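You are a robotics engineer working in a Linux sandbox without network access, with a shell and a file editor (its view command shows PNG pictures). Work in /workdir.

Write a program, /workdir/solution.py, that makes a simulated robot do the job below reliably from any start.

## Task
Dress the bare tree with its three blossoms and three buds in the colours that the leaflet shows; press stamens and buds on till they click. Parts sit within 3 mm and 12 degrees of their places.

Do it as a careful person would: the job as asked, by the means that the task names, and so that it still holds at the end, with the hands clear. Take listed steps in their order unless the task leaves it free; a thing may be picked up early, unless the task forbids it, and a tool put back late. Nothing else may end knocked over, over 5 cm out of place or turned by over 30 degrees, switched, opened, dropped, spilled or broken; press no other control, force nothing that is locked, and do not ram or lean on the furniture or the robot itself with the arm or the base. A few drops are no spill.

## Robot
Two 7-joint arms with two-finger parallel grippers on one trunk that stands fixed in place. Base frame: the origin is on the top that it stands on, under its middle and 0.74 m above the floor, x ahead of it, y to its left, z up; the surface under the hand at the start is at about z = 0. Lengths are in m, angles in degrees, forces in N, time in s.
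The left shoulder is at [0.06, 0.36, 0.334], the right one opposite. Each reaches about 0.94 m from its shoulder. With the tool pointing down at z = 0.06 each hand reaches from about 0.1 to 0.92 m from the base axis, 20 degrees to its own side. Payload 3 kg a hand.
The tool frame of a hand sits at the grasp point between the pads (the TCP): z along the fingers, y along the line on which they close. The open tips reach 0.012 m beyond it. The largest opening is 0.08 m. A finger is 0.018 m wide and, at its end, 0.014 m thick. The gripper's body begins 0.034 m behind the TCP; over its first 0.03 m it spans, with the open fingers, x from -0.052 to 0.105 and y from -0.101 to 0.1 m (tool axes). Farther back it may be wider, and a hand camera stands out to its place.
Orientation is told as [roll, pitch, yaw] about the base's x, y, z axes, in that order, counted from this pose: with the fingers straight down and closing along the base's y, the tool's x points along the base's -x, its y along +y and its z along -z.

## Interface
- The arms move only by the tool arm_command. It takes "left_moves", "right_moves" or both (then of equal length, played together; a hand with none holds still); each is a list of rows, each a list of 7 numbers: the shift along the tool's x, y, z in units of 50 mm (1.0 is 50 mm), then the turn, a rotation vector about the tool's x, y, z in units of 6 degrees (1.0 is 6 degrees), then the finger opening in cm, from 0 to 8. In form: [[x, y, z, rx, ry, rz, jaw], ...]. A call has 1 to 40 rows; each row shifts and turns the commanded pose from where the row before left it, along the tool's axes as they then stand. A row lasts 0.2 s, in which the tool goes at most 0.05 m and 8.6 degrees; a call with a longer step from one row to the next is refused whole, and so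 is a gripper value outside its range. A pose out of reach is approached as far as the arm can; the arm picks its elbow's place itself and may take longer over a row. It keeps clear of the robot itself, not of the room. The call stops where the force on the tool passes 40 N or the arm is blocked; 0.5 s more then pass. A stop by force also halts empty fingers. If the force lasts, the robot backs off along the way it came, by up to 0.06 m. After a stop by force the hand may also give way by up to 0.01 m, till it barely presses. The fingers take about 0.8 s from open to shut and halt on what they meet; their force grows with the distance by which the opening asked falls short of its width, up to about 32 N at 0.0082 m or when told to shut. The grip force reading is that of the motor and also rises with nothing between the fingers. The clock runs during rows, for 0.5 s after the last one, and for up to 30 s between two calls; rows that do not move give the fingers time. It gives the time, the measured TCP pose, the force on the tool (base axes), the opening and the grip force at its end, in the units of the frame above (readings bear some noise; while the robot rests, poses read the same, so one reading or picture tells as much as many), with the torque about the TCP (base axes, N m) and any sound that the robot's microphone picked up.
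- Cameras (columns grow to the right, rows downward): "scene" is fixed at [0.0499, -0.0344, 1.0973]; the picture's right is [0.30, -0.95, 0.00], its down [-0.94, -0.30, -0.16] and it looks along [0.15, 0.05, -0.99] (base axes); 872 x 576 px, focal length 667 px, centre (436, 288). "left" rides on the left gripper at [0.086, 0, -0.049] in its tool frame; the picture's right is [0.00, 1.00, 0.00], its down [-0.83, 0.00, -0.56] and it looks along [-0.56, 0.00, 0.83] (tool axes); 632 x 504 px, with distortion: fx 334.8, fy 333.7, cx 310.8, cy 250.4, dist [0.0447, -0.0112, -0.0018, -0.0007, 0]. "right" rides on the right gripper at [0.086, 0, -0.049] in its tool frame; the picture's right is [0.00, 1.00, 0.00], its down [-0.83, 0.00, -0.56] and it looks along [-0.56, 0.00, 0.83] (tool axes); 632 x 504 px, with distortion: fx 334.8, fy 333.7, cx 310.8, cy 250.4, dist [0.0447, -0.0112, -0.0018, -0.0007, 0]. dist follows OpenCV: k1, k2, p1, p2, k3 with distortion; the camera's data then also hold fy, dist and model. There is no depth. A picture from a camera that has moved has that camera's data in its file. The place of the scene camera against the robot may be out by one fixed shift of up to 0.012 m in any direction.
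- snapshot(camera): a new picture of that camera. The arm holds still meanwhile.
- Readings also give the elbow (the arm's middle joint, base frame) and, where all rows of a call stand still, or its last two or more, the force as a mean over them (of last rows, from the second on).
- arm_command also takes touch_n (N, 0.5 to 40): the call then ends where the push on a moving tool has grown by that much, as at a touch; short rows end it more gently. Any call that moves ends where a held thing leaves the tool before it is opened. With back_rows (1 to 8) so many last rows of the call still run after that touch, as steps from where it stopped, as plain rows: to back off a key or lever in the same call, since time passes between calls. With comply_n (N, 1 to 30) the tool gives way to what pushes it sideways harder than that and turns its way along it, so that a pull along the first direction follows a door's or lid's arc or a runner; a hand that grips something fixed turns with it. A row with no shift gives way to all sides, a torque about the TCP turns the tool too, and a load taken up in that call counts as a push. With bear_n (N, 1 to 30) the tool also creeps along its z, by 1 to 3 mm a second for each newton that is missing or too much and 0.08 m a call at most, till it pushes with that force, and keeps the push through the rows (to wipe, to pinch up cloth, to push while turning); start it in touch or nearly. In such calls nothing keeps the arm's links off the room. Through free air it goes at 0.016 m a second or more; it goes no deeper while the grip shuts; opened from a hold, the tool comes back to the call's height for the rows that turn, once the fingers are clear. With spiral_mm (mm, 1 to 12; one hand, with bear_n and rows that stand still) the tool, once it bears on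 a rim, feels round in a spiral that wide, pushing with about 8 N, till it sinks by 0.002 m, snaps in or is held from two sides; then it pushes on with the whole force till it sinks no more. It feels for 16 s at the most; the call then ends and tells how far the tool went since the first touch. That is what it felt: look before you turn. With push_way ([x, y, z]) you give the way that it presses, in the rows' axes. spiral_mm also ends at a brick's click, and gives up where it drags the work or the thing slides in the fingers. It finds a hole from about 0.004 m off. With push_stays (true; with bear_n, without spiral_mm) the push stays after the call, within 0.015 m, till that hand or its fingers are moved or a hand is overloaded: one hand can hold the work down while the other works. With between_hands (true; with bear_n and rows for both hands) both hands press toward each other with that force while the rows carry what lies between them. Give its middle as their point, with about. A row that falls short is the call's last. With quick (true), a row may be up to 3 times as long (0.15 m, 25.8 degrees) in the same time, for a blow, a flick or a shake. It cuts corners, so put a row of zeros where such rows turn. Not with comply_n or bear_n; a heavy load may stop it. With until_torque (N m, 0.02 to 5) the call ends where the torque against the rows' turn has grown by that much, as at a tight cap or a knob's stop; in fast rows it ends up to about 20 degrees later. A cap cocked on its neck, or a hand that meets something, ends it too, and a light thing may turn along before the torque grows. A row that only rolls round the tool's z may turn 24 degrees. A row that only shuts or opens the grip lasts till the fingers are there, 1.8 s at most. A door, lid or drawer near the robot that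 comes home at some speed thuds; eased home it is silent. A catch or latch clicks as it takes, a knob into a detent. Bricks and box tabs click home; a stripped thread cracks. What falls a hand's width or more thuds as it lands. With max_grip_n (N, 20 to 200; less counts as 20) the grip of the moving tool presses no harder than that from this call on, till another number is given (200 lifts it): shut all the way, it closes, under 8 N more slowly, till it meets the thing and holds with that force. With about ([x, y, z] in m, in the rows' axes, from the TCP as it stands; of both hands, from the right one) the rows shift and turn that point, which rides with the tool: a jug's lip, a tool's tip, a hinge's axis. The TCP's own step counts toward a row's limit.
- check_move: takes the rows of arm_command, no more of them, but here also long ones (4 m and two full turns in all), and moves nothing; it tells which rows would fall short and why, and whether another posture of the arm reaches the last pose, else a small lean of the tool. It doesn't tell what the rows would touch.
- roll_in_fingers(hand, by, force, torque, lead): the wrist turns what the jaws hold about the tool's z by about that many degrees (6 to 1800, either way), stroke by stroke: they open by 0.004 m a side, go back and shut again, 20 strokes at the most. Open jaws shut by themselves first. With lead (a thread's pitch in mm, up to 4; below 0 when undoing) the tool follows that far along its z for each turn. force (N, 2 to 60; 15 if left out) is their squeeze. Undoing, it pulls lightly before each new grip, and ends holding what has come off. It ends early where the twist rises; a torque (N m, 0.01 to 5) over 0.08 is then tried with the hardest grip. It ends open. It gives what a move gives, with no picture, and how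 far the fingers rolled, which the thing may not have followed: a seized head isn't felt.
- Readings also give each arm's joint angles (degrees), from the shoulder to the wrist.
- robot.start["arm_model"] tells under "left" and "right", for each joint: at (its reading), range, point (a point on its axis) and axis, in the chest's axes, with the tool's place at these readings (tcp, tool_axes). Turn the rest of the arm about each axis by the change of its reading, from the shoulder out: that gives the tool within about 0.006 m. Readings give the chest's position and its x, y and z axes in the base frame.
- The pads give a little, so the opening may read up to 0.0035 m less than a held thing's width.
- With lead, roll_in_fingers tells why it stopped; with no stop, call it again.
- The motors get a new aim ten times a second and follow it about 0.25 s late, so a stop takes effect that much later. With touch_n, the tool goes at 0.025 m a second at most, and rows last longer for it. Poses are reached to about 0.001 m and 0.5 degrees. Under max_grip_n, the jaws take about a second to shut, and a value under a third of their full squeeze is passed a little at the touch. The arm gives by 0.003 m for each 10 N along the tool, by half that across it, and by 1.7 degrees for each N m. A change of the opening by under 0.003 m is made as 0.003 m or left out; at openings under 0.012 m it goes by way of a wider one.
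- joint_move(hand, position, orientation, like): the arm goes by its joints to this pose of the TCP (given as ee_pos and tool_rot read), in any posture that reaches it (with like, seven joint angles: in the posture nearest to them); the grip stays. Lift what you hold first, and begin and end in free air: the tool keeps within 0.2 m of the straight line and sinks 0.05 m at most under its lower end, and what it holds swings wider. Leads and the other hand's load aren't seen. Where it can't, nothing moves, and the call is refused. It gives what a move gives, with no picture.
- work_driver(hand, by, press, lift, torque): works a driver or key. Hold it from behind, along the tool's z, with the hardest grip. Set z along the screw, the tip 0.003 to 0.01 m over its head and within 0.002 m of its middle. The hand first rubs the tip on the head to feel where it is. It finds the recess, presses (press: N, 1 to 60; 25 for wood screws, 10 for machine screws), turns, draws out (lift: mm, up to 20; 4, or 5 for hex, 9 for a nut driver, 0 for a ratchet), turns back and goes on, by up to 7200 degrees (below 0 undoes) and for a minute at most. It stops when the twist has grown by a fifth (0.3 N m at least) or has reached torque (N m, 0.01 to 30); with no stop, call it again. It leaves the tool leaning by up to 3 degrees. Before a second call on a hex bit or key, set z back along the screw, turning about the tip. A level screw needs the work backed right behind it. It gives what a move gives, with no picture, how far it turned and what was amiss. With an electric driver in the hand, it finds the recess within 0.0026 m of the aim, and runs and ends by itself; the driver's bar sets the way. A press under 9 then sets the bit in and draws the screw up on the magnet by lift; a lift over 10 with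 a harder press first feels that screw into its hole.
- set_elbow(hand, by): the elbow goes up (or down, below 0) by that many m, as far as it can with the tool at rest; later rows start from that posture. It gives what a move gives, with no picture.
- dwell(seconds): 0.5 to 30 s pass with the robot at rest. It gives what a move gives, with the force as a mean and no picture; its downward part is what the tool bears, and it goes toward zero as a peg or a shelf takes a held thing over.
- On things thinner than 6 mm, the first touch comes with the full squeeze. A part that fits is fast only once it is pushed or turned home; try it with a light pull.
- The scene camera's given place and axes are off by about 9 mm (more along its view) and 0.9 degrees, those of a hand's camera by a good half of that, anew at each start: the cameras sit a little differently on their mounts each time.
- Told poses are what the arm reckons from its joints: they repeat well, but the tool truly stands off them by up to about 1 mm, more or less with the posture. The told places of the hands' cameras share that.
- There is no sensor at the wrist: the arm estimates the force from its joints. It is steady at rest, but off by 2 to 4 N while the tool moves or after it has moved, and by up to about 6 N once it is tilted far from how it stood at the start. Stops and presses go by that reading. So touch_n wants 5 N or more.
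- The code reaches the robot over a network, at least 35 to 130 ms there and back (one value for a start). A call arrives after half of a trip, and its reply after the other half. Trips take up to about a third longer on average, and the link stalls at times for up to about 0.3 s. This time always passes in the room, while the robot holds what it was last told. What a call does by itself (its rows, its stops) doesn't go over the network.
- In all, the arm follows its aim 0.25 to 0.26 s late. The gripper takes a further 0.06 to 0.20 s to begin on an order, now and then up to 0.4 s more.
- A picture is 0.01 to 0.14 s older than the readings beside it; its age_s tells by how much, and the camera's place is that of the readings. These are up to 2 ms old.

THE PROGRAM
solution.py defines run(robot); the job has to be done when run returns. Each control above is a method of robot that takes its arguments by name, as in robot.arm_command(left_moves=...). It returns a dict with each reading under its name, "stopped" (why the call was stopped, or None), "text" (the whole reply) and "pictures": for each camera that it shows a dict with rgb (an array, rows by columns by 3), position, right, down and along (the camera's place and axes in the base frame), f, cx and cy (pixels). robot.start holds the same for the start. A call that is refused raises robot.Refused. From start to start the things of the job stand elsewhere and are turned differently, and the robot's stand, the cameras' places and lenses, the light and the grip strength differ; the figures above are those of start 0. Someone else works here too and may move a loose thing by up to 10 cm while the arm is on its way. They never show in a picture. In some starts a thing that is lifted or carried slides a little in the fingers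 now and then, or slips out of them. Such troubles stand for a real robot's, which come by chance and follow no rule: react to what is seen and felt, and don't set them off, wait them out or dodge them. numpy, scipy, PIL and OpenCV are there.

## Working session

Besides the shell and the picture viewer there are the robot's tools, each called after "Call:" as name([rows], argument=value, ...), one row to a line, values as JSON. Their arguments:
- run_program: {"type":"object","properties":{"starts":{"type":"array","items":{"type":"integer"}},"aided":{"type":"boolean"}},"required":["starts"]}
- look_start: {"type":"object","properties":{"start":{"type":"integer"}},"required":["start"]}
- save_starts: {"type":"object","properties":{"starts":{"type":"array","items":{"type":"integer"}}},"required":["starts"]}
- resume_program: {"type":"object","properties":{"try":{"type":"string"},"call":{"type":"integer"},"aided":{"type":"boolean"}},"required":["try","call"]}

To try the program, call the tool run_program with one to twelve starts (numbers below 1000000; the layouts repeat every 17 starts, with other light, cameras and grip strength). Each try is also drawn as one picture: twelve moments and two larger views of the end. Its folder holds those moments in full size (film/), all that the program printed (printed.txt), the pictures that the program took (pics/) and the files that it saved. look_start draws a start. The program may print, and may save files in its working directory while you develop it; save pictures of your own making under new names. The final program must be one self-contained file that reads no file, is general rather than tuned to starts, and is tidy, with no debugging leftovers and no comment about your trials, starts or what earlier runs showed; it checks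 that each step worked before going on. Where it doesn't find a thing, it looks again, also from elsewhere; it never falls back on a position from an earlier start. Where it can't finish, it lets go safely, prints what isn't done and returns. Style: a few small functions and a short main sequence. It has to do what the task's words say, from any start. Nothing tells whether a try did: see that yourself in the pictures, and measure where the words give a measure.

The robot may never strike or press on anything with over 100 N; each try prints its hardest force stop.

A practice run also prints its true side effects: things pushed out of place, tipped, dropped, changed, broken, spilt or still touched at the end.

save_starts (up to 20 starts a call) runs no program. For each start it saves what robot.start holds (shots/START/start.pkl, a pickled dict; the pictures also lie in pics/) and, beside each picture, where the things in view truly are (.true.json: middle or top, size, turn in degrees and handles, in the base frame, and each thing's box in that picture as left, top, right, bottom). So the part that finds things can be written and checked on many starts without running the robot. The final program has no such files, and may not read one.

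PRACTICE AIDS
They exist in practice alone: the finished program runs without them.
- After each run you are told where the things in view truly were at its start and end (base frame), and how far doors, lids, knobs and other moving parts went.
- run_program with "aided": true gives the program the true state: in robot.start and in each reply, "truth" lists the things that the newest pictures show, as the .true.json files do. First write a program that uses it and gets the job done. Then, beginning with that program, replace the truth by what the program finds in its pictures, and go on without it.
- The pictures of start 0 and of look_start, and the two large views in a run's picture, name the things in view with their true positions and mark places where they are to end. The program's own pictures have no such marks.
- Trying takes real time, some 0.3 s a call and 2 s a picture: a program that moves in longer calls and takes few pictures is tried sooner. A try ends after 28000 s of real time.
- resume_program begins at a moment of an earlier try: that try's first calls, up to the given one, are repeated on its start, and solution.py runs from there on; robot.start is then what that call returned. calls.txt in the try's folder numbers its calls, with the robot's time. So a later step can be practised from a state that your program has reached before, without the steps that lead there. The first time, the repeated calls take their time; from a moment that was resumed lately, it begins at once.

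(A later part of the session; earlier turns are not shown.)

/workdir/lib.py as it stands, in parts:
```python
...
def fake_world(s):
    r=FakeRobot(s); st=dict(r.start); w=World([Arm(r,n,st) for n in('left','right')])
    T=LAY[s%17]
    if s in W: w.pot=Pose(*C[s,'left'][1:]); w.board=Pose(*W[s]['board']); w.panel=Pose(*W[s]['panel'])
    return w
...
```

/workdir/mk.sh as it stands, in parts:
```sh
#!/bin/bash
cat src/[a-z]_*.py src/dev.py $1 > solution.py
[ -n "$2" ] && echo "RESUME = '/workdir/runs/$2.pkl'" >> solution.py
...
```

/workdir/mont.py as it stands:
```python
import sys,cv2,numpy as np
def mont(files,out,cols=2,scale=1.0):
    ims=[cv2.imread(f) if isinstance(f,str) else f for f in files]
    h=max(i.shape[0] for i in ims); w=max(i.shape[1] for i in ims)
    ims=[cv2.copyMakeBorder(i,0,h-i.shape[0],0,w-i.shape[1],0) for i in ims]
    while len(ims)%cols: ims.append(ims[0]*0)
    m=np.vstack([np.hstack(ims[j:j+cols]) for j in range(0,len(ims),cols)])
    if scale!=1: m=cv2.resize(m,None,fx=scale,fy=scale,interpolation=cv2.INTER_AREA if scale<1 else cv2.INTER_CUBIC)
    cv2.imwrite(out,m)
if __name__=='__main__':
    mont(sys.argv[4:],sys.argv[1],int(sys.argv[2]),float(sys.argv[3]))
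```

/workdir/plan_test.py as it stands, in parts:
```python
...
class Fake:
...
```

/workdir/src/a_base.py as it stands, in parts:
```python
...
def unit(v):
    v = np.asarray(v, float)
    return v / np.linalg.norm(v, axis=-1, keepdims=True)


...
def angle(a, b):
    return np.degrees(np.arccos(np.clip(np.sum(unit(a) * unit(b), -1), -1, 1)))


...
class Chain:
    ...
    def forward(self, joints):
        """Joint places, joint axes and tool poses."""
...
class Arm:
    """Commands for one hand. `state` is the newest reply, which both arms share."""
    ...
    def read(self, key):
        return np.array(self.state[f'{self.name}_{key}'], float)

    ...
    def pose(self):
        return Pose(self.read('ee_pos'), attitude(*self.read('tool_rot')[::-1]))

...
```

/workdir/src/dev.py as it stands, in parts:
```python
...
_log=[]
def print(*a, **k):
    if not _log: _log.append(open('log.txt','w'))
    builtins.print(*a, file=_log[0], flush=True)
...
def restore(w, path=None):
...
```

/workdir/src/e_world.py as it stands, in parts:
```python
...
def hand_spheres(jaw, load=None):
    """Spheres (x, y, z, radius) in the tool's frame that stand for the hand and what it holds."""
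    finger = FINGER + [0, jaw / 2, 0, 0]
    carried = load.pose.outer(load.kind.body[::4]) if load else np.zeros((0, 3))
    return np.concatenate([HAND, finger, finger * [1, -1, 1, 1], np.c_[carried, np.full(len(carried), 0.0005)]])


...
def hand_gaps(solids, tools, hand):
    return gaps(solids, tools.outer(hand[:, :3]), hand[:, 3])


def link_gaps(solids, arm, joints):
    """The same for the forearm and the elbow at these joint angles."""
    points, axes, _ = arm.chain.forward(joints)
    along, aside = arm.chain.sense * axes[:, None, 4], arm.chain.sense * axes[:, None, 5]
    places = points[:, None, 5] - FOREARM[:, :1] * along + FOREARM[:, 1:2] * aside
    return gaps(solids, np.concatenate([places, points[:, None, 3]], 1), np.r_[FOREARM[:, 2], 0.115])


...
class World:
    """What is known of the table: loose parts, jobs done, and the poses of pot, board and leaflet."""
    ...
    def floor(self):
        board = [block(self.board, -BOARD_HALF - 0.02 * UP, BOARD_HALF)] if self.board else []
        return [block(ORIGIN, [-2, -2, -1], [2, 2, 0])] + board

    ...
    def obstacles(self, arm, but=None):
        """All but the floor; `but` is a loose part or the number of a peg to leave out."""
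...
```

```bash
cd /workdir; for s in 1 2 3; do echo "== $s"; grep -E 'TROUBLE|RESULT.*False|REFUSED|passed|HEARD [^s]|left the tool|spiral' runs/019_start$s/log.txt | cut -c1-150 | sed 's/t=[0-9.]* //' | uniq -c | head -40; done
```

```text
== 1
      1   spiral t: 95.6
      1 TROUBLE the red small ring has moved; trying again
      1    [264] arm_c left [0.4015, 0.2488, 0.073] [0.0, -27.9, 130.0] F[-1.6, -1.6, -1.6] w=0.0  stopped in row 5 (left hand): the held thing left t
      1 TROUBLE the yellow stamen did not come up; trying again
      1   spiral t: 496.5
      9 TROUBLE the right arm finds no free way; trying again
      1 RESULT yellow stamen on peg 2 False
     10 TROUBLE the right arm finds no free way; trying again
      1 RESULT yellow stamen on peg 3 False
     10 TROUBLE the right arm finds no free way; trying again
      1 RESULT pink bud on peg 4 False
      9 TROUBLE the right arm finds no free way; trying again
      1 RESULT pink bud on peg 5 False
== 2
      1   spiral t: 95.9
      1    [423] REFUSED joint_move it found no way there; nothing moved {'hand': 'right', 'position': [0.303, -0.196, 0.126], 'orientation': [0.0, -28.0, 120
      1    [425] REFUSED joint_move it found no way there; nothing moved {'hand': 'right', 'position': [0.286, -0.22, 0.078], 'orientation': [0.0, -28.0, 120.
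      1    [427] REFUSED joint_move it found no way there; nothing moved {'hand': 'right', 'position': [0.286, -0.22, 0.078], 'orientation': [0.0, -28.0, 120.
      1    [429] REFUSED joint_move it found no way there; nothing moved {'hand': 'right', 'position': [0.286, -0.22, 0.078], 'orientation': [0.0, -28.0, 120.
      1    [431] REFUSED joint_move it found no way there; nothing moved {'hand': 'right', 'position': [0.286, -0.22, 0.078], 'orientation': [0.0, -28.0, 120.
      1    [433] REFUSED joint_move it found no way there; nothing moved {'hand': 'right', 'position': [0.286, -0.22, 0.078], 'orientation': [0.0, -28.0, 120.
      1 TROUBLE the right arm finds no free way; trying again
      1    [434] REFUSED joint_move it found no way there; nothing moved {'hand': 'right', 'position': [0.36, -0.262, 0.078], 'orientation': [0.0, -28.0, 90.0
      1    [436] REFUSED joint_move it found no way there; nothing moved {'hand': 'right', 'position': [0.36, -0.262, 0.078], 'orientation': [0.0, -28.0, 90.0
      1    [438] REFUSED joint_move it found no way there; nothing moved {'hand': 'right', 'position': [0.36, -0.262, 0.078], 'orientation': [0.0, -28.0, 90.0
      1    [440] REFUSED joint_move it found no way there; nothing moved {'hand': 'right', 'position': [0.36, -0.262, 0.078], 'orientation': [0.0, -28.0, 90.0
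      1    [442] REFUSED joint_move it found no way there; nothing moved {'hand': 'right', 'position': [0.36, -0.262, 0.078], 'orientation': [0.0, -28.0, 90.0
      1    [444] REFUSED joint_move it found no way there; nothing moved {'hand': 'right', 'position': [0.36, -0.262, 0.078], 'orientation': [0.0, -28.0, 90.0
      1 TROUBLE the right arm finds no free way; trying again
      1    [445] REFUSED joint_move it found no way there; nothing moved {'hand': 'right', 'position': [0.29, -0.216, 0.078], 'orientation': [0.0, -28.0, 150.
      1   spiral t: 833.1
      1    [541] REFUSED joint_move it found no way there; nothing moved {'hand': 'right', 'position': [0.419, -0.181, 0.075], 'orientation': [0.0, 52.0, -30.
      1    [543] REFUSED joint_move it found no way there; nothing moved {'hand': 'right', 'position': [0.419, -0.181, 0.075], 'orientation': [0.0, 52.0, -30.
      1   spiral t: 894.9
== 3
      1 TROUBLE the white large ring on peg 3 sticks; trying again
      1 TROUBLE the white large ring has moved; trying again
      1   spiral t: 272.0
      1    [289] REFUSED joint_move it found no way there; nothing moved {'hand': 'left', 'position': [0.419, 0.352, 0.074], 'orientation': [0.0, 52.0, 30.0],
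      1   spiral t: 491.3
      1    [344] REFUSED joint_move it found no way there; nothing moved {'hand': 'left', 'position': [0.371, 0.32, 0.073], 'orientation': [0.0, 52.0, 60.0], 
      1   spiral t: 593.0
      1    [384] REFUSED joint_move it found no way there; nothing moved {'hand': 'right', 'position': [0.52, -0.397, 0.12], 'orientation': [0.0, 52.0, 90.0],
      1    [386] REFUSED joint_move it found no way there; nothing moved {'hand': 'right', 'position': [0.52, -0.397, 0.066], 'orientation': [0.0, 52.0, 90.0]
      1    [388] REFUSED joint_move it found no way there; nothing moved {'hand': 'right', 'position': [0.52, -0.397, 0.066], 'orientation': [0.0, 52.0, 90.0]
      1    [390] REFUSED joint_move it found no way there; nothing moved {'hand': 'right', 'position': [0.52, -0.397, 0.066], 'orientation': [0.0, 52.0, 90.0]
      1    [392] REFUSED joint_move it found no way there; nothing moved {'hand': 'right', 'position': [0.52, -0.397, 0.066], 'orientation': [0.0, 52.0, 90.0]
      5 TROUBLE the pink bud has moved; trying again
      1    [544] REFUSED joint_move it found no way there; nothing moved {'hand': 'right', 'position': [0.384, -0.256, 0.12], 'orientation': [0.0, 52.0, -30.0
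      1    [546] REFUSED joint_move it found no way there; nothing moved {'hand': 'right', 'position': [0.339, -0.27, 0.074], 'orientation': [0.0, 52.0, -30.0
      1    [592] REFUSED joint_move it found no way there; nothing moved {'hand': 'right', 'position': [0.451, -0.28, 0.075], 'orientation': [0.0, 52.0, 60.0]
      1    [594] REFUSED joint_move it found no way there; nothing moved {'hand': 'right', 'position': [0.451, -0.28, 0.075], 'orientation': [0.0, 52.0, 60.0]
      1   spiral t: 992.4
```

```bash
cd /workdir && awk '/JOB yellow stamen on peg 1/{f=1} f' runs/019_start1/log.txt | grep -v '^   \[' | grep -v '^  [a-z]' | cut -c1-150 | head -70; grep -h '^sits' runs/019*/log.txt
```

```text
JOB yellow stamen on peg 1 ['left', 'right']
measure stamen 0.0 0.83
GRIP yellow stamen [0.4458 0.1486 0.0163] [-0.8054 -0.59   -0.0576] left regrips 2 cost 263
still there yellow stamen [ 0.6 -0.2  0.3] 0.87
measure stamen 0.0 0.93
GRIP yellow stamen [0.3861 0.2716 0.0156] [ 0.5021 -0.8648 -0.0067] left regrips 1 cost 151
still there yellow stamen [-1.2  1.7 -0.4] 0.79
TROUBLE the yellow stamen did not come up; trying again
measure stamen 0.3 0.95
GRIP yellow stamen [0.4964 0.0039 0.0162] [-0.8269 -0.5617  0.0291] right regrips 2 cost 343
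still there yellow stamen [ 0.1  0.2 -0.8] 0.87
measure stamen 0.3 0.96
GRIP yellow stamen [ 0.4479 -0.2465  0.0158] [-0.5052 -0.8627  0.0226] right regrips 1 cost 149
still there yellow stamen [ 0.2  0.6 -0.2] 0.83
measure stamen 0.0 0.82
GRIP yellow stamen [ 0.3969 -0.3046  0.009 ] [0. 0. 1.] right regrips 0 cost 23
still there yellow stamen [ 1.  -0.1  0. ] 0.86
track [ 0.3 -0.1  0.8] [ 0.06 -0.01 -0.06]
in fingers yellow stamen was [ 0.2  0.  20.7] is [-0.8 -0.3 20.9] [1.7 1.8] 0.58
left_ee_pos: [0.4003, 0.3998, 0.6199]
left_tool_rot: [0.2, -0.1, -0.2]
left_ft_force: [0.9, 0.5, -2.1]
left_mean force: [1.02, 0.47, -2.12]
left_ft_torque: [-0.25, -0.01, -0.07]
left_width: 0.0
left_finger_force: 20.9
left_joint angles: [-6.9, -31.5, 0.2, 106.3, -0.1, 105.1, -7.0]
left_elbow: [-0.034, 0.3479, 0.6468]
right_ee_pos: [0.2979, 0.1121, 0.1517]
right_tool_rot: [1.7, 1.8, -30.1]
sits yellow stamen on peg 1 [ 1.  -0.6  0.2] 1.6 0.84
RESULT yellow stamen on peg 1 True
KEPT 320
JOB yellow stamen on peg 2 ['left', 'right']
measure stamen 0.0 0.94
measure bud 0.2 0.9
GRIP yellow stamen [ 0.2282 -0.0775  0.0155] [-0.9861 -0.0894  0.1398] right regrips 2 cost 556
still there yellow stamen [ 0.1 -0.2  0.4] 0.91
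TROUBLE the right arm finds no free way; trying again
TROUBLE the right arm finds no free way; trying again
TROUBLE the right arm finds no free way; trying again
TROUBLE the right arm finds no free way; trying again
TROUBLE the right arm finds no free way; trying again
TROUBLE the right arm finds no free way; trying again
TROUBLE the right arm finds no free way; trying again
TROUBLE the right arm finds no free way; trying again
TROUBLE the right arm finds no free way; trying again
RESULT yellow stamen on peg 2 False
KEPT 332
JOB yellow stamen on peg 3 ['left', 'right']
TROUBLE the right arm finds no free way; trying again
TROUBLE the right arm finds no free way; trying again
TROUBLE the right arm finds no free way; trying again
TROUBLE the right arm finds no free way; trying again
TROUBLE the right arm finds no free way; trying again
TROUBLE the right arm finds no free way; trying again
TROUBLE the right arm finds no free way; trying again
TROUBLE the right arm finds no free way; trying again
TROUBLE the right arm finds no free way; trying again
TROUBLE the right arm finds no free way; trying again
RESULT yellow stamen on peg 3 False
KEPT 332
JOB pink bud on peg 4 ['left', 'right']
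TROUBLE the right arm finds no free way; trying again
TROUBLE the right arm finds no free way; trying again
TROUBLE the right arm finds no free way; trying again
TROUBLE the right arm finds no free way; trying again
TROUBLE the right arm finds no free way; trying again
TROUBLE the right arm finds no free way; trying again
TROUBLE the right arm finds no free way; trying again
sits pink large ring on peg 1 [-0.5 -0.8  0.4] 0.2 0.9
sits red large ring on peg 2 [ 0.3 -0.4  0.5] 0.7 0.88
sits white large ring on peg 3 [-0.3 -0.2  0.5] 1.2 0.79
sits white small ring on peg 1 [-0.8  0.4  1.1] 0.9 0.86
sits pink small ring on peg 2 [ 0.8 -0.1  0.6] 1.1 0.82
sits red small ring on peg 3 [-0.1 -0.7  0.9] 2.2 0.82
sits yellow stamen on peg 1 [ 1.  -0.6  0.2] 1.6 0.84
sits pink bud on peg 6 [ 0.5 -0.8 -0.3] 1.9 0.67
sits pink large ring on peg 1 [-0.4 -0.7  0.2] 0.5 0.88
sits red large ring on peg 2 [ 0.2 -0.2  0.4] 1.0 0.85
sits white large ring on peg 3 [-0.7  0.2  0.8] 0.4 0.8
sits white small ring on peg 1 [-0.4  0.3  0.7] 1.1 0.88
sits pink small ring on peg 2 [ 0.8 -0.3  0.9] 1.1 0.9
sits red small ring on peg 3 [-0.7  0.3  1. ] 1.9 0.88
sits yellow stamen on peg 1 [0.3 0.4 0.3] 0.9 0.75
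sits yellow stamen on peg 2 [-0.5  0.2  0.5] 1.6 0.74
sits yellow stamen on peg 3 [-0.5 -0.4  0.6] 2.5 0.83
sits pink bud on peg 4 [-0.7 -0.5 -0.8] 0.1 0.72
sits pink bud on peg 5 [ 0.3 -0.1 -0.1] 0.7 0.68
sits pink bud on peg 6 [-0.2 -0.6  0.5] 1.5 0.72
sits pink large ring on peg 1 [0.6 0.4 0.3] 1.5 0.8
sits red large ring on peg 2 [ 0.9 -0.6  0.6] 0.6 0.85
sits white large ring on peg 3 [0.5 0.3 0.5] 0.6 0.84
sits white small ring on peg 1 [-0.7  0.1  0.9] 0.8 0.81
sits pink small ring on peg 2 [-0.7 -0.7  0.6] 0.5 0.91
sits red small ring on peg 3 [-0.2 -0.8  0.7] 0.8 0.91
sits yellow stamen on peg 1 [-0.8  0.3  0.2] 1.4 0.84
sits yellow stamen on peg 2 [-0.4 -0.5  0.5] 3.1 0.82
sits yellow stamen on peg 3 [0.  0.3 0.3] 3.1 0.78
sits pink bud on peg 4 [ 0.7  0.3 -0.8] 0.4 0.72
sits pink bud on peg 5 [ 0.4  0.2 -0.9] 0.6 0.72
sits pink bud on peg 6 [0.1 0.6 0.1] 1.5 0.59
```

```bash
cd /workdir && f(){ awk -v a=$2 -v b=$3 '{if(match($0,/^   \[[0-9]+\]/)){n=substr($0,5,RLENGTH-5)+0} if(n>=a&&n<=b)print}' runs/$1/log.txt | sed -E "s/joint_move it found no way there; nothing moved//; s/'(hand|position|orientation)': //g; s/F\[[^]]*\] //; s/t=[0-9.]+ //" | cut -c1-${4:-170}; }; declare -f f > fn.sh; f 019_start2 419 450; echo; f 019_start3 381 395; echo; f 019_start1 260 264
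```

```text
   [420] arm_c right [0.2794, -0.2499, 0.0241] [0.3, 51.9, -79.6] w=0.0337   
   [421] arm_c right [0.2794, -0.25, 0.0242] [0.3, 51.9, -79.6] w=0.0205   
   [422] arm_c right [0.2827, -0.2715, 0.0698] [0.3, 51.9, -79.6] w=0.0205   
   [423] REFUSED  {'right', [0.303, -0.196, 0.126], [0.0, -28.0, 120.0], 'like': [25.585, -13.019, 0.101, 169.868, 51.007, 37.07, -139.435]}
   [424] joint right [0.3279, -0.2637, 0.1156] [0.4, 51.9, -79.5] w=0.0205 err 0.6 dq 1.5 J [-6, -2, 2, 166, 65, 58, 19]  
   [425] REFUSED  {'right', [0.286, -0.22, 0.078], [0.0, -28.0, 120.0], 'like': [24.845, -3.518, 0.41, 170.677, 63.468, 31.557, -154.97]}
   [426] joint right [0.3756, -0.2341, 0.1203] [0.4, 51.9, -79.5] w=0.0205 err 0.7 dq 2.9 J [-3, 2, 4, 158, 68, 57, 23]  
   [427] REFUSED  {'right', [0.286, -0.22, 0.078], [0.0, -28.0, 120.0], 'like': [24.845, -3.518, 0.41, 170.677, 63.468, 31.557, -154.97]}
   [428] joint right [0.3015, -0.1909, 0.1276] [0.3, 51.9, -79.6] w=0.0205 err 0.3 dq 1.4 J [12, -8, 0, 170, 79, 53, 22]  
   [429] REFUSED  {'right', [0.286, -0.22, 0.078], [0.0, -28.0, 120.0], 'like': [24.845, -3.518, 0.41, 170.677, 63.468, 31.557, -154.97]}
   [430] joint right [0.3767, -0.2351, 0.1801] [0.3, 51.8, -79.6] w=0.0205 err 0.9 dq 3.5 J [5, -10, -5, 160, 61, 61, 34]  
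   [431] REFUSED  {'right', [0.286, -0.22, 0.078], [0.0, -28.0, 120.0], 'like': [24.845, -3.518, 0.41, 170.677, 63.468, 31.557, -154.97]}
   [432] joint right [0.3748, -0.2377, 0.1957] [0.2, 51.8, -79.7] w=0.0205 err 0.7 dq 3.1 J [5, -13, -6, 161, 59, 63, 36]  
   [433] REFUSED  {'right', [0.286, -0.22, 0.078], [0.0, -28.0, 120.0], 'like': [24.845, -3.518, 0.41, 170.677, 63.468, 31.557, -154.97]}
TROUBLE the right arm finds no free way; trying again
   [434] REFUSED  {'right', [0.36, -0.262, 0.078], [0.0, -28.0, 90.0], 'like': [13.491, 1.144, 1.322, 164.594, 77.442, 27.675, -149.176]}
   [435] joint right [0.3569, -0.2715, 0.1983] [0.2, 51.8, -79.7] w=0.0205 err 0.5 dq 0.4 J [-5, -16, -3, 163, 54, 67, 34]  
   [436] REFUSED  {'right', [0.36, -0.262, 0.078], [0.0, -28.0, 90.0], 'like': [13.491, 1.144, 1.322, 164.594, 77.442, 27.675, -149.176]}
   [437] joint right [0.3769, -0.2366, 0.25] [0.3, 51.8, -79.5] w=0.0205 err 0.3 dq 0.2 J [2, -22, -4, 160, 54, 68, 45]  
   [438] REFUSED  {'right', [0.36, -0.262, 0.078], [0.0, -28.0, 90.0], 'like': [13.491, 1.144, 1.322, 164.594, 77.442, 27.675, -149.176]}
   [439] joint right [0.352, -0.1897, 0.2359] [0.3, 51.8, -79.6] w=0.0205 err 0.7 dq 0.2 J [12, -24, -4, 165, 61, 61, 46]  
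   [440] REFUSED  {'right', [0.36, -0.262, 0.078], [0.0, -28.0, 90.0], 'like': [13.491, 1.144, 1.322, 164.594, 77.442, 27.675, -149.176]}
   [441] joint right [0.3146, -0.1758, 0.1996] [0.3, 51.9, -79.6] w=0.0205 err 0.3 dq 0.3 J [15, -24, -1, 171, 69, 56, 41]  
   [442] REFUSED  {'right', [0.36, -0.262, 0.078], [0.0, -28.0, 90.0], 'like': [13.491, 1.144, 1.322, 164.594, 77.442, 27.675, -149.176]}
   [443] joint right [0.314, -0.1524, 0.2493] [0.2, 51.8, -79.6] w=0.0205 err 0.5 dq 0.3 J [20, -33, -2, 170, 66, 57, 53]  
   [444] REFUSED  {'right', [0.36, -0.262, 0.078], [0.0, -28.0, 90.0], 'like': [13.491, 1.144, 1.322, 164.594, 77.442, 27.675, -149.176]}
TROUBLE the right arm finds no free way; trying again
   [445] REFUSED  {'right', [0.29, -0.216, 0.078], [0.0, -28.0, 150.0], 'like': [23.464, -0.182, 0.777, 165.427, 37.881, 38.37, -160.548]}
   [446] joint right [0.3231, -0.1448, 0.25] [0.2, 51.8, -79.6] w=0.0205 err 0.4 dq 0.6 J [22, -31, -2, 168, 66, 56, 53]  
   [447] joint right [0.2902, -0.2159, 0.078] [0.2, -27.8, 149.7] w=0.0205 err 0.4 dq 0.4 J [24, 0, 1, 165, 38, 38, -160]  
   [448] arm_c right [0.2795, -0.2099, 0.0359] [0.2, -27.8, 149.7] w=0.0205   
   [449] arm_c right [0.2796, -0.2102, 0.0287] [0.1, -27.8, 149.7] w=0.0205   
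   [450] arm_c right [0.2796, -0.2103, 0.0286] [-0.1, -28.2, 149.8] w=0.0345   

   [381] arm_c right [0.3457, -0.3515, 0.0272] [-7.9, -28.1, -159.4] w=0.0275   
   [382] arm_c right [0.3458, -0.3515, 0.0273] [-7.9, -28.1, -159.0] w=0.0124   
   [383] arm_c right [0.3584, -0.3508, 0.0752] [-7.9, -28.1, -159.0] w=0.0124   
   [384] REFUSED  {'right', [0.52, -0.397, 0.12], [0.0, 52.0, 90.0], 'like': [17.096, 17.484, -6.409, 135.54, -60.512, 59.833, -31.57]}
   [385] joint right [0.3602, -0.3093, 0.1176] [-7.9, -28.0, -159.0] w=0.0124 err 0.2 dq 3.8 J [5, 0, 4, 154, 2, 55, -192]  
   [386] REFUSED  {'right', [0.52, -0.397, 0.066], [0.0, 52.0, 90.0], 'like': [19.975, 26.011, -9.765, 133.069, -61.986, 55.228, -26.697]}
   [387] joint right [0.3999, -0.35, 0.1199] [-7.9, -28.1, -159.1] w=0.0124 err 0.5 dq 0.9 J [1, 5, 1, 147, -1, 58, -196]  
   [388] REFUSED  {'right', [0.52, -0.397, 0.066], [0.0, 52.0, 90.0], 'like': [19.975, 26.011, -9.765, 133.069, -61.986, 55.228, -26.697]}
   [389] joint right [0.3998, -0.3492, 0.1805] [-7.9, -28.1, -159.0] w=0.0124 err 0.6 dq 0.9 J [2, -4, 1, 146, -1, 67, -196]  
   [390] REFUSED  {'right', [0.52, -0.397, 0.066], [0.0, 52.0, 90.0], 'like': [19.975, 26.011, -9.765, 133.069, -61.986, 55.228, -26.697]}
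   [391] joint right [0.3919, -0.3059, 0.2323] [-7.9, -28.1, -159.0] w=0.0124 err 0.3 dq 0.8 J [9, -10, -1, 144, 2, 76, -192]  
   [392] REFUSED  {'right', [0.52, -0.397, 0.066], [0.0, 52.0, 90.0], 'like': [19.975, 26.011, -9.765, 133.069, -61.986, 55.228, -26.697]}
   [393] joint right [0.3457, -0.2604, 0.2232] [-7.9, -28.0, -159.0] w=0.0124 err 0.4 dq 0.7 J [17, -16, -1, 151, 6, 73, -186]  
   [394] joint right [0.52, -0.398, 0.066] [0.1, 52.0, 90.1] w=0.0124 err 0.6 dq 0.9 J [21, 26, -11, 133, -62, 55, -27]  
   [395] arm_c right [0.52, -0.4192, 0.027] [0.2, 52.0, 90.1] w=0.0124   

   [260] joint left [0.4017, 0.2483, 0.0736] [0.0, -27.9, 130.0] w=0.0269 err 0.3 dq 1.9 J [23, 13, 0, 146, -17, 48, -193]  
still there yellow stamen [-1.2  1.7 -0.4] 0.79
   [262] arm_c left [0.3939, 0.2581, 0.0249] [0.0, -28.0, 130.1] w=0.0269   
   [263] arm_c left [0.3939, 0.258, 0.0249] [0.0, -27.9, 130.0] w=0.0129   
   [264] arm_c left [0.4015, 0.2488, 0.073] [0.0, -27.9, 130.0] w=0.0  stopped in row 5 (left hand): the held thing left the tool; the commanded pose is now the  
TROUBLE the yellow stamen did not come up; trying again
```

```bash
cd /workdir && cat > jm.py <<'E'
import re,sys,glob,numpy as np,pickle
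rows=[]
for f in sorted(glob.glob(sys.argv[1]+'/log.txt')):
    prev={}; tprev=0; last=None; load={}
    for l in open(f):
        m=re.search(r'\[(\d+)\] t=([\d.]+) (\w+) (\w+) \[(.*?)\] \[(.*?)\].* w=([\d.]+)',l)
        r=re.search(r"\[(\d+)\] REFUSED.*'hand': '(\w+)'.*'like': \[(.*?)\]",l)
        if r and r[2] in prev: rows.append((f,int(r[1]),r[2],prev[r[2]],np.array(eval(r[3])),None,last=='joint')); continue
        if not m: continue
        if m[3]=='joint':
            J=np.array(eval(re.search(r'J \[(.*?)\]',l)[1]),float); h=m[4]
            if h in prev: rows.append((f,int(m[1]),h,prev[h],J,float(m[2])-tprev,last=='joint',float(m[7])))
            prev[h]=J
        last=m[3]; tprev=float(m[2])
pickle.dump(rows,open('tmp/jm.pkl','wb'))
ok=[r for r in rows if r[5] and r[6]]
d=np.array([abs(r[4]-r[3]).max() for r in ok]); T=np.array([r[5] for r in ok])
for lo in range(0,300,30):
    k=(d>=lo)&(d<lo+30)
    if k.any(): print(lo,k.sum(),np.round(np.percentile(T[k]-d[k]/60,[0,50,90,100]),2))
for r,t,dd in zip(ok,T,d):
    if t-dd/60>2.0 or r[1] in(394,447): print(r[0][5:15],r[1],r[3].astype(int),r[4].astype(int),round(t,1),dd,r[7])
E
python jm.py 'runs/01[689]*' | head -50
```

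```text
0 300 [0.77 1.07 1.88 3.  ]
30 237 [0.97 1.37 2.02 3.12]
60 126 [1.17 1.54 2.14 2.72]
90 23 [1.38 1.67 2.05 2.22]
120 15 [1.6  1.85 2.86 3.25]
150 15 [1.68 2.1  2.45 2.58]
180 9 [2.05 2.15 2.52 2.53]
210 2 [2.37 2.76 3.07 3.15]
016_start1 21 [ 29   2  12 127  14 105  14] [ 48  -5   7 143   1  42  92] 3.5 78.0 0.0799
016_start1 31 [ 47  15   4 114  19  68  41] [ 51 -11   7 155 -20  22  48] 2.9 46.0 0.0799
016_start1 33 [ 51 -11   7 155 -20  22  48] [ -6 -31   0 106   0 105  -6] 4.0 83.0 0.0799
016_start1 46 [ 49 -17   6 161 -19  22  46] [ 45  26   0 102   0  53  46] 4.1 59.0 0.0799
016_start1 48 [ 45  26   0 102   0  53  46] [  2  21   2 145  22  77   6] 3.1 43.0 0.0799
016_start1 243 [ -8  21   6 151  95  62   8] [ -6 -32   0 106   0 105  -6] 3.7 95.0 0.0496
018_start1 12 [ 30   2  11 127  14 105  13] [ -6 -32   0 106   0 105  -6] 2.7 36.0 0.0799
018_start1 17 [ -9 -11  -1 138  -4 103  -4] [ 24  -1   6 120  16  91  26] 2.8 33.0 0.0799
018_start1 21 [ 29   2  12 127  14 105  13] [ 50  -5   5 143   1  43  92] 3.5 79.0 0.0799
018_start1 33 [ 52 -11   5 155 -22  22  49] [ -6 -32   0 106   0 105  -7] 4.0 83.0 0.0799
018_start1 34 [ -6 -32   0 106   0 105  -6] [ 52 -11   1 149   0  42 -39] 3.2 63.0 0.0799
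018_start1 44 [ 41  -4  -5 139  15  66  28] [ 49 -17   6 161 -19  21  46] 2.8 45.0 0.0799
018_start1 46 [ 49 -17   6 161 -19  21  46] [ 45  26   1 102   0  53  46] 3.9 59.0 0.0799
018_start1 48 [ 45  26   1 102   0  53  46] [  2  22   2 145  22  77   6] 3.0 43.0 0.0799
018_start1 55 [ -6 -32   0 106   0 105  -7] [  59   30    3   91   -2   59 -157] 4.6 150.0 0.07
018_start1 300 [  11  -12   -2  160   53   33 -116] [-14  10   7 160  75  53  13] 5.4 129.0 0.0129
018_start1 394 [-30   3  -4 162  65  57  18] [-26   7   0 151  67  58  26] 1.3 11.0 0.0129
018_start1 407 [-31  10   3 141  62  61  33] [-30  26  15 150  -4 -22 -14] 4.1 83.0 0.0129
018_start1 426 [ 54 -12   3 154   1  38  86] [60 41  0 97  0 42 60] 3.4 57.0 0.0129
018_start1 432 [ 51  22  -1 100   0  58  50] [ -6 -32   0 106   0 105  -7] 3.2 57.0 0.0269
018_start1 477 [  56  -10    0  155    0   34 -134] [ 22 -10   0 155   0  35 -98] 3.2 36.0 0.0129
018_start1 548 [ 36  -9  -7 162  -1  28 -41] [ -6 -31   0 106   0 105  -6] 3.4 77.0 0.0133
018_start2 13 [ 31   2  11 127  14 105  13] [ -6 -31   0 106   0 105  -7] 2.7 37.0 0.08
018_start2 22 [ 29   2  13 127  14 105  13] [ 38   2  20 134  -1  44  95] 3.5 82.0 0.08
018_start2 34 [ 56  -4   4 146 -23  24  52] [ -6 -32   0 106   0 105  -7] 3.8 81.0 0.08
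018_start2 35 [ -6 -31   0 106   0 105  -7] [ 47 -17   1 156   0  42 -41] 3.1 63.0 0.08
018_start2 45 [ 30  -8   1 144  14  67  23] [ 49 -25   1 168 -21  22  45] 2.8 45.0 0.08
018_start2 47 [ 49 -25   1 168 -21  22  45] [ 45  21  -1 110   0  50  42] 3.9 58.0 0.08
018_start2 55 [ -6 -32   0 106   0 105  -7] [  60   27    2  105   -1   48 -188] 5.4 181.0 0.07
018_start2 97 [-36  12   5 151  62  71  17] [   3    3    5  166   -1   11 -181] 5.4 198.0 0.069
018_start2 181 [ -6 -32   0 106   0 105  -7] [ -6 -36  -1 140   0  76  -6] 3.4 34.0 0.053
018_start2 182 [ -6 -36  -1 140   0  76  -6] [  61   41    0   84    0   55 -189] 5.1 183.0 0.053
018_start2 376 [ 56  45   2  78  -1  57 -91] [ 10 -28   0  94   0 114  10] 3.9 101.0 0.0276
018_start2 391 [  -2   -4    0  159   14   37 -156] [ 19  14  -5 150 -39  58 -13] 4.7 143.0 0.0138
018_start2 438 [ 18  18  -3 145 -37  64 -14] [ 18  18  -3 146 -37  64 -13] 2.7 1.0 0.0138
018_start2 505 [  24    5    3  146   -2   57 -181] [  6  22   3 137  31  69  15] 5.8 196.0 0.0208
018_start2 523 [  46   -5    2  148    0   37 -163] [  28   -8   -1  167   -1   20 -153] 2.5 19.0 0.02
018_start2 542 [  39   -5    8  148    1   37 -174] [  28    4   -2  153    1   23 -184] 3.1 14.0 0.0199
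018_start2 550 [  21   -3    2  164   -1   14 -175] [ 26   6   3 146 -15  46 -19] 4.6 156.0 0.0339
018_start2 561 [  46   -5    1  148    0   37 -153] [  44    6    1  161    0   13 -165] 3.4 24.0 0.02
019_start1 8 [ -9 -11   0 138  -4 103  -4] [ 23  -1   6 120  16  91  26] 2.8 32.0 0.0799
019_start1 21 [ 31   2  10 127  14 105  13] [ 50  -5   6 143   1  42  92] 3.6 79.0 0.0799
```

```bash
cd /workdir && cat > t.py <<'E'
from lib import *
import re
w=fake_world(1); A={a.name:a for a in w.arms}
rows=[]
for f in sorted(glob.glob('runs/01[69]*/log.txt')):
    prev={}; W_={}; tprev=0
    for l in open(f):
        m=re.search(r'\[(\d+)\] t=([\d.]+) (\w+) (\w+) \[(.*?)\] \[(.*?)\].* w=([\d.]+)',l)
        r=re.search(r"\[(\d+)\] REFUSED.*'hand': '(\w+)'.*'like': \[(.*?)\]",l)
        if r: rows.append((f[5:15],int(r[1]),r[2],prev[r[2]],np.array(eval(r[3])),None,W_[r[2]])); continue
        if not m: continue
        h=m[4]; W_[h]=float(m[7])
        if m[3]=='joint':
            J=np.array(eval(re.search(r'J \[(.*?)\]',l)[1]),float)
            if h in prev: rows.append((f[5:15],int(m[1]),h,prev[h],J,float(m[2])-tprev,W_[h]))
            prev[h]=J
        tprev=float(m[2])
out=[]; seen=set()
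for f,n,h,a,b,T,wd in rows:
    loaded=any(lo<wd<hi for lo,hi in((.012,.0145),(.019,.0215),(.037,.039),(.054,.056)))
    if T is None and f=='016_start1' and n>322: continue
    t=A[h].chain.forward(np.linspace(a,b,41))[2]; g=t.R[:,2,:]
    arc=unit(np.linspace(g[0],g[-1],41)); dev=angle(g[:,None],arc).min(1).max()
    d0=angle(g,g[0]); d1=angle(g,g[-1])
    if (loaded and d0.max()>25) or T is None: out.append((dev,f,n,'REF' if T is None else f'{T:.1f}',int(loaded),round(d0.max()-d0[-1]),round(d0[-1]),round(np.minimum(d0,d1).max()),int(abs(a-b).max()),np.round(t.p[[0,-1],2],2),np.round(t.p[:,2].min(),3)))
for o in sorted(out): print(round(o[0]),*o[1:])
E
OMP_NUM_THREADS=1 python t.py | awk '$1>8'
```

```text
14 019_start3 485 3.6 1 0 80 41 71 [0.08 0.17] 0.078
19 019_start3 269 3.4 1 0 67 38 88 [0.13 0.14] 0.129
20 016_start1 259 3.3 1 0 55 33 83 [0.16 0.08] 0.076
25 019_start1 296 3.7 1 0 80 45 97 [0.15 0.07] 0.068
32 019_start2 373 6.1 1 0 79 49 120 [0.07 0.18] 0.07
34 019_start2 334 5.5 1 0 79 50 136 [0.07 0.12] 0.068
35 019_start3 596 4.3 1 0 80 50 123 [0.21 0.07] 0.073
36 019_start3 291 5.2 1 0 81 51 126 [0.14 0.07] 0.074
37 019_start2 447 6.7 1 0 79 51 213 [0.25 0.08] 0.079
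37 019_start3 594 REF 1 0 81 52 130 [0.16 0.07] 0.075
37 019_start2 445 REF 1 0 80 52 213 [0.25 0.08] 0.078
38 019_start3 592 REF 1 0 80 52 134 [0.12 0.07] 0.072
38 019_start1 373 5.2 1 0 80 52 157 [0.12 0.08] 0.075
38 016_start1 317 REF 1 0 80 52 212 [0.08 0.07] 0.064
38 016_start1 322 REF 1 0 80 52 212 [0.08 0.07] 0.064
38 019_start3 346 4.9 1 0 80 53 144 [0.14 0.07] 0.075
38 019_start3 289 REF 1 0 80 53 142 [0.12 0.07] 0.074
39 016_start1 316 REF 1 0 80 53 208 [0.08 0.07] 0.066
39 016_start1 320 REF 1 0 80 53 208 [0.08 0.07] 0.066
39 019_start3 344 REF 1 0 80 52 155 [0.12 0.07] 0.073
39 019_start2 278 5.0 1 0 80 53 169 [0.12 0.08] 0.078
40 019_start3 544 REF 1 0 80 53 197 [0.08 0.12] 0.076
40 016_start1 318 REF 1 0 80 53 210 [0.08 0.07] 0.064
40 019_start2 429 REF 1 1 80 54 176 [0.13 0.08] 0.078
40 019_start2 507 6.5 1 0 81 54 198 [0.07 0.11] 0.071
40 019_start2 427 REF 1 1 80 54 177 [0.12 0.08] 0.078
40 016_start1 319 REF 1 0 80 54 179 [0.08 0.07] 0.07
40 019_start2 423 REF 1 1 80 54 145 [0.07 0.13] 0.068
41 019_start2 431 REF 1 1 80 54 188 [0.18 0.08] 0.078
41 016_start1 321 REF 1 0 80 53 206 [0.08 0.07] 0.065
41 019_start3 548 5.7 1 0 80 54 191 [0.18 0.08] 0.077
41 019_start3 546 REF 1 0 80 54 189 [0.16 0.07] 0.074
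41 019_start2 425 REF 1 1 80 54 173 [0.11 0.08] 0.078
41 019_start2 442 REF 1 2 79 54 190 [0.2  0.08] 0.078
41 019_start2 433 REF 1 2 80 55 190 [0.2  0.08] 0.078
42 019_start3 384 REF 1 0 80 54 163 [0.08 0.12] 0.078
42 019_start3 386 REF 1 0 80 55 165 [0.12 0.07] 0.066
42 019_start3 394 5.1 1 0 80 55 159 [0.22 0.07] 0.068
42 019_start2 444 REF 1 2 80 55 202 [0.25 0.08] 0.078
42 019_start2 434 REF 1 2 80 55 185 [0.2  0.08] 0.078
42 019_start2 440 REF 1 2 80 55 195 [0.23 0.08] 0.078
43 019_start2 436 REF 1 2 80 55 183 [0.2  0.08] 0.078
43 019_start2 438 REF 1 3 79 56 194 [0.25 0.08] 0.078
44 019_start3 390 REF 1 0 80 56 169 [0.18 0.07] 0.066
44 019_start3 388 REF 1 0 81 56 169 [0.12 0.07] 0.066
44 019_start2 545 5.0 1 0 81 56 153 [0.18 0.08] 0.077
44 019_start2 543 REF 1 0 81 56 156 [0.15 0.07] 0.075
44 019_start3 392 REF 1 0 81 57 165 [0.23 0.07] 0.066
44 019_start2 541 REF 1 0 80 56 161 [0.12 0.07] 0.075
```

```bash
cd /workdir && . fn.sh; f 019_start1 321 333; cat > t.py <<'E'
from lib import *
from plan_test import Fake
exec(open('src/dev.py').read().replace('def print(','def _print('))
r=Fake(1); st=dict(r.start); w=World([Arm(r,n,st) for n in('left','right')]); restore(w,'runs/019_start1/world/332.pkl')
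D=pickle.load(open('runs/019_start1/D.pkl','rb')); d=[d for d in D if d['n']<332][-1]; print(d['n'],d['state']['right_joint angles'],d['state']['right_ee_pos'],d['state']['right_tool_rot'])
arm=w.arms[1]; q=np.array(d['state']['right_joint angles'])
obs=w.obstacles(arm)+w.floor(); hand=hand_spheres(0.013)
pts,_,t=arm.chain.forward(q[None])
H=np.array([hand_gaps([o],t,hand)[0] for o in obs]); L=np.array([link_gaps([o],arm,q[None])[0] for o in obs])
for k in np.argsort(H)[:4]: print('hand',H[k],obs[k].pose.p,obs[k].radius)
for k in np.argsort(L)[:2]: print('link',L[k],obs[k].pose.p,obs[k].radius)
E
OMP_NUM_THREADS=1 python t.py
```

```text
   [321] joint right [0.2153, 0.0194, 0.1908] [0.0, 4.9, 20.1] w=0.0248 err 0.1 dq 6.5 J [61, -8, 6, 151, 7, 41, 42]  
   [322] joint right [0.2155, -0.0798, 0.1094] [0.0, 4.9, 20.0] w=0.0248 err 0.8 dq 3.5 J [58, -7, 3, 168, 9, 23, 32]  
   [324] joint right [0.2052, -0.0522, 0.1797] [-0.1, 19.9, 160.0] w=0.0248 err 0.4 dq 2.6 J [66, -19, 5, 165, -31, 38, -64]  
   [325] joint right [0.1965, -0.0717, 0.1072] [-0.1, 20.0, 159.8] w=0.0248 err 0.5 dq 1.6 J [65, -6, 2, 167, -49, 26, -47]  
measure stamen 0.0 0.94
measure bud 0.2 0.9
GRIP yellow stamen [ 0.2282 -0.0775  0.0155] [-0.9861 -0.0894  0.1398] right regrips 2 cost 556
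   [327] arm_c right [0.1965, -0.0717, 0.1073] [-0.1, 20.0, 159.8] w=0.034   
   [328] joint right [0.2021, -0.0717, 0.0762] [-8.0, 26.0, 144.9] w=0.034 err 0.6 dq 6.4 J [64, 3, 4, 163, -68, 30, -15]  
still there yellow stamen [ 0.1 -0.2  0.4] 0.91
   [330] arm_c right [0.2136, -0.0751, 0.0272] [-7.9, 26.0, 145.0] w=0.034   
   [331] arm_c right [0.2136, -0.0751, 0.0281] [-8.0, 26.0, 145.1] w=0.0126   
   [332] arm_c right [0.2025, -0.0732, 0.0765] [-7.9, 26.0, 145.0] w=0.0126   
TROUBLE the right arm finds no free way; trying again
TROUBLE the right arm finds no free way; trying again
TROUBLE the right arm finds no free way; trying again
TROUBLE the right arm finds no free way; trying again
TROUBLE the right arm finds no free way; trying again
TROUBLE the right arm finds no free way; trying again
TROUBLE the right arm finds no free way; trying again
TROUBLE the right arm finds no free way; trying again
TROUBLE the right arm finds no free way; trying again
RESULT yellow stamen on peg 2 False
KEPT 332
JOB yellow stamen on peg 3 ['left', 'right']
TROUBLE the right arm finds no free way; trying again
TROUBLE the right arm finds no free way; trying again
TROUBLE the right arm finds no free way; trying again
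TROUBLE the right arm finds no free way; trying again
TROUBLE the right arm finds no free way; trying again
TROUBLE the right arm finds no free way; trying again
TROUBLE the right arm finds no free way; trying again
TROUBLE the right arm finds no free way; trying again
TROUBLE the right arm finds no free way; trying again
TROUBLE the right arm finds no free way; trying again
RESULT yellow stamen on peg 3 False
KEPT 332
JOB pink bud on peg 4 ['left', 'right']
TROUBLE the right arm finds no free way; trying again
TROUBLE the right arm finds no free way; trying again
TROUBLE the right arm finds no free way; trying again
TROUBLE the right arm finds no free way; trying again
TROUBLE the right arm finds no free way; trying again
TROUBLE the right arm finds no free way; trying again
TROUBLE the right arm finds no free way; trying again
TROUBLE the right arm finds no free way; trying again
TROUBLE the right arm finds no free way; trying again
TROUBLE the right arm finds no free way; trying again
RESULT pink bud on peg 4 False
KEPT 332
JOB pink bud on peg 5 ['left', 'right']
TROUBLE the right arm finds no free way; trying again
TROUBLE the right arm finds no free way; trying again
TROUBLE the right arm finds no free way; trying again
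TROUBLE the right arm finds no free way; trying again
TROUBLE the right arm finds no free way; trying again
TROUBLE the right arm finds no free way; trying again
TROUBLE the right arm finds no free way; trying again
TROUBLE the right arm finds no free way; trying again
TROUBLE the right arm finds no free way; trying again
   [333] joint right [0.2202, -0.0826, 0.1731] [-7.8, 26.0, 145.1] w=0.0126 err 0.7 dq 1.4 J [66, -21, 2, 169, -44, 39, -42]  
329 [63.6, 2.7, 4.3, 162.7, -67.8, 29.6, -14.7] [0.2021, -0.0717, 0.0762] [-8.0, 26.0, 144.9]
hand 0.0014615618923838891 [-0.025  0.     0.5  ] 0.04
hand 0.00608146832610316 [0.2837 0.0243 0.1352] 0.03
hand 0.00791400282905994 [0.2834 0.0242 0.1095] 0.032
hand 0.014581468326144058 [0.2837 0.0243 0.1419] 0.0215
link 0.03 [0.   0.   0.07] 0.075
link 0.03 [-0.025  0.     0.5  ] 0.04
```

```bash
cd /workdir && awk '/JOB white large/{f=1} /RESULT white large/{f=0} f' runs/019_start3/log.txt | sed -E "s/t=[0-9.]+ //; s/err.*//" | grep -v joint | cut -c1-170 | head -40; awk '/JOB pink bud on peg 4/{f=1} f' runs/019_start3/log.txt | grep -E '^(GRIP|still|TROUB|measure|JOB)' | head -40
```

```text
JOB white large ring on peg 3 ['left', 'right']
measure large ring 0.3 1.0
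GRIP white large ring [0.1957 0.185  0.0086] [-0.527  -0.0219  0.8496] right regrips 1 cost 140
   [113] arm_c right [0.4001, -0.4003, 0.6202] [0.1, -0.1, 0.2] F[-0.2, 0.8, 0.5] w=0.07   
   [119] arm_c right [0.187, 0.1847, 0.0235] [0.1, 0.0, -177.6] F[0.1, -0.5, 1.1] w=0.07   
   [120] arm_c right [0.1869, 0.1846, 0.0236] [0.1, 0.0, -177.6] F[0.0, -0.6, 1.1] w=0.0545   
   [121] arm_c right [0.1867, 0.1839, 0.0726] [0.1, 0.0, -177.6] F[-0.4, 0.2, 0.2] w=0.0545   
   [125] arm_c right [0.5601, -0.3389, 0.0255] [0.0, -27.9, 59.9] F[-1.7, -0.6, 2.1] w=0.0545   
   [126] arm_c right [0.5595, -0.3388, 0.0196] [0.1, -27.9, 59.9] F[-0.1, -1.2, 3.4] w=0.0545  stopped in row 5 (right hand): the force on the tool changed by as much as 
   [127] arm_c right [0.5595, -0.3388, 0.0195] [0.1, -27.9, 59.9] F[0.0, -1.1, 3.3] w=0.0686   
   [128] arm_c right [0.5536, -0.3498, 0.068] [0.1, -27.8, 59.9] F[-0.3, 0.7, 1.4] w=0.0686   
measure large ring 0.0 1.0
GRIP white large ring [ 0.5586 -0.3394  0.    ] [0. 0. 1.] right regrips 0 cost 30
   [133] arm_c right [0.5767, -0.3538, 0.0978] [-0.2, 19.8, -39.9] F[-1.4, 1.2, 1.3] w=0.0686   
still there white large ring [ 1.9 -1.4  0. ] 0.97
   [136] arm_c right [0.5589, -0.3392, 0.0188] [-0.1, 0.0, -40.0] F[-1.1, -0.4, 2.5] w=0.0686   
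   [137] arm_c right [0.5589, -0.3392, 0.0189] [-0.1, 0.0, -40.1] F[-1.0, -0.3, 2.5] w=0.0547   
   [138] arm_c right [0.5583, -0.3395, 0.069] [-0.1, 0.0, -40.0] F[-2.5, 0.0, 0.8] w=0.0547   
track [-0.5 -0.8  2.3] [-0.    0.07 -0.07]
in fingers white large ring was [ 0.1  0.  18.9] is [-0.8  0.2 18.1] [ 0.2 -0.1] 0.99
   [142] arm_c right [0.289, -0.0645, 0.1563] [0.1, -0.1, 29.9] F[-1.5, -1.1, 2.3] w=0.0547   
  off [0.4 0.3 3.9]
   [143] arm_c right [0.2894, -0.0643, 0.1494] [0.1, 0.0, 29.9] F[-1.0, 1.0, 2.8] w=0.0547  stopped in row 11 (right hand): the force on the tool changed by as much as wa
  depth [ 0.8  0.5 -3. ] [-1.   1.   2.8]
   [144] arm_c right [0.2894, -0.0643, 0.1491] [0.1, -0.1, 29.9] F[-0.9, 0.9, 2.4] w=0.0547  stopped in row 3 (right hand): the force on the tool changed by as much as wa
  slid [ 0.   0.  22.7] [-0.9  0.9  2.4]
   [145] arm_c right [0.2886, -0.0651, 0.1816] [0.1, -0.1, 29.9] F[-0.5, -0.8, 0.0] w=0.0547   
TROUBLE the white large ring on peg 3 sticks; trying again
   [148] arm_c right [0.4002, -0.2197, 0.0347] [-0.1, 0.2, -29.7] F[-0.5, 1.1, 0.1] w=0.0547   
   [149] arm_c right [0.4004, -0.2197, 0.0279] [-0.1, 0.2, -29.7] F[-0.1, -0.4, 1.7] w=0.0547  stopped in row 5 (right hand): the force on the tool changed by as much as 
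   [150] arm_c right [0.4005, -0.2196, 0.0279] [-0.1, 0.2, -29.7] F[-0.1, -0.3, 1.8] w=0.0688   
   [151] arm_c right [0.3991, -0.2196, 0.0783] [0.4, -0.2, -30.2] F[-1.2, -0.2, 0.4] w=0.0688   
measure large ring 0.3 0.95
GRIP white large ring [ 0.4006 -0.2202  0.009 ] [0. 0. 1.] right regrips 0 cost 24
   [156] arm_c right [0.4494, -0.2605, 0.0839] [-0.2, 50.0, -39.9] F[-2.7, 1.4, 2.2] w=0.0688   
still there white large ring [0. 0. 0.] 0.0
TROUBLE the white large ring has moved; trying again
measure large ring 0.1 0.97
GRIP white large ring [ 0.4293 -0.1613  0.009 ] [0. 0. 1.] right regrips 0 cost 26
   [164] arm_c right [0.3996, -0.2211, 0.1096] [0.1, 5.0, 40.0] F[-0.7, 0.1, 1.3] w=0.0688   
JOB pink bud on peg 4 ['left', 'right']
GRIP pink bud [ 0.3872 -0.3257  0.0202] [-0.9952 -0.0968  0.0121] left regrips 1 cost 188
still there pink bud [-2.8 -1.  -2.8] 0.72
TROUBLE the pink bud has moved; trying again
measure bud 0.6 0.89
GRIP pink bud [ 0.3871 -0.3264  0.0221] [-0.9919 -0.1193 -0.043 ] left regrips 1 cost 188
still there pink bud [-3.9 -0.3 -3.9] 0.71
TROUBLE the pink bud has moved; trying again
measure bud 0.7 0.9
GRIP pink bud [ 0.3872 -0.3258  0.0212] [-0.9906 -0.1313 -0.0375] left regrips 1 cost 191
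still there pink bud [-2.4 -1.  -3.5] 0.73
TROUBLE the pink bud has moved; trying again
measure bud 0.5 0.88
GRIP pink bud [ 0.3871 -0.3262  0.0204] [-0.9946 -0.1035  0.0108] left regrips 1 cost 184
still there pink bud [-2.7 -0.6 -2.9] 0.75
TROUBLE the pink bud has moved; trying again
measure bud 0.3 0.86
GRIP pink bud [ 0.3873 -0.3263  0.023 ] [-0.9856 -0.1152 -0.1237] left regrips 1 cost 188
still there pink bud [-3.3 -1.2 -4.6] 0.68
TROUBLE the pink bud has moved; trying again
measure bud 0.6 0.88
GRIP pink bud [ 0.3873 -0.3259  0.0211] [-0.9883 -0.1412 -0.0585] left regrips 1 cost 200
still there pink bud [-2.2 -0.8 -3.2] 0.66
measure bud 0.3 0.82
GRIP pink bud [ 0.3952 -0.4244  0.    ] [0. 0. 1.] right regrips 0 cost 23
still there pink bud [-0.2 -0.2  0. ] 0.9
JOB pink bud on peg 5 ['left', 'right']
measure bud 0.4 0.89
GRIP pink bud [ 0.2993 -0.2161  0.0197] [0.3636 0.9315 0.012 ] right regrips 2 cost 256
still there pink bud [-0.   0.1 -0.8] 0.94
measure bud 0.9 0.94
GRIP pink bud [ 0.3054 -0.267   0.0201] [0.885  0.4655 0.0011] right regrips 1 cost 137
still there pink bud [-0.  -0.1 -1. ] 0.79
measure bud 0.2 1.0
GRIP pink bud [ 0.3175 -0.2579  0.009 ] [0. 0. 1.] left regrips 0 cost 37
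still there pink bud [-0.6 -0.4  0. ] 0.88
JOB pink bud on peg 6 ['left', 'right']
measure bud 0.2 0.89
GRIP pink bud [ 0.4604 -0.2276  0.0227] [ 0.7119 -0.6957 -0.0963] right regrips 1 cost 174
still there pink bud [-0.5  1.3 -3.5] 0.81
```

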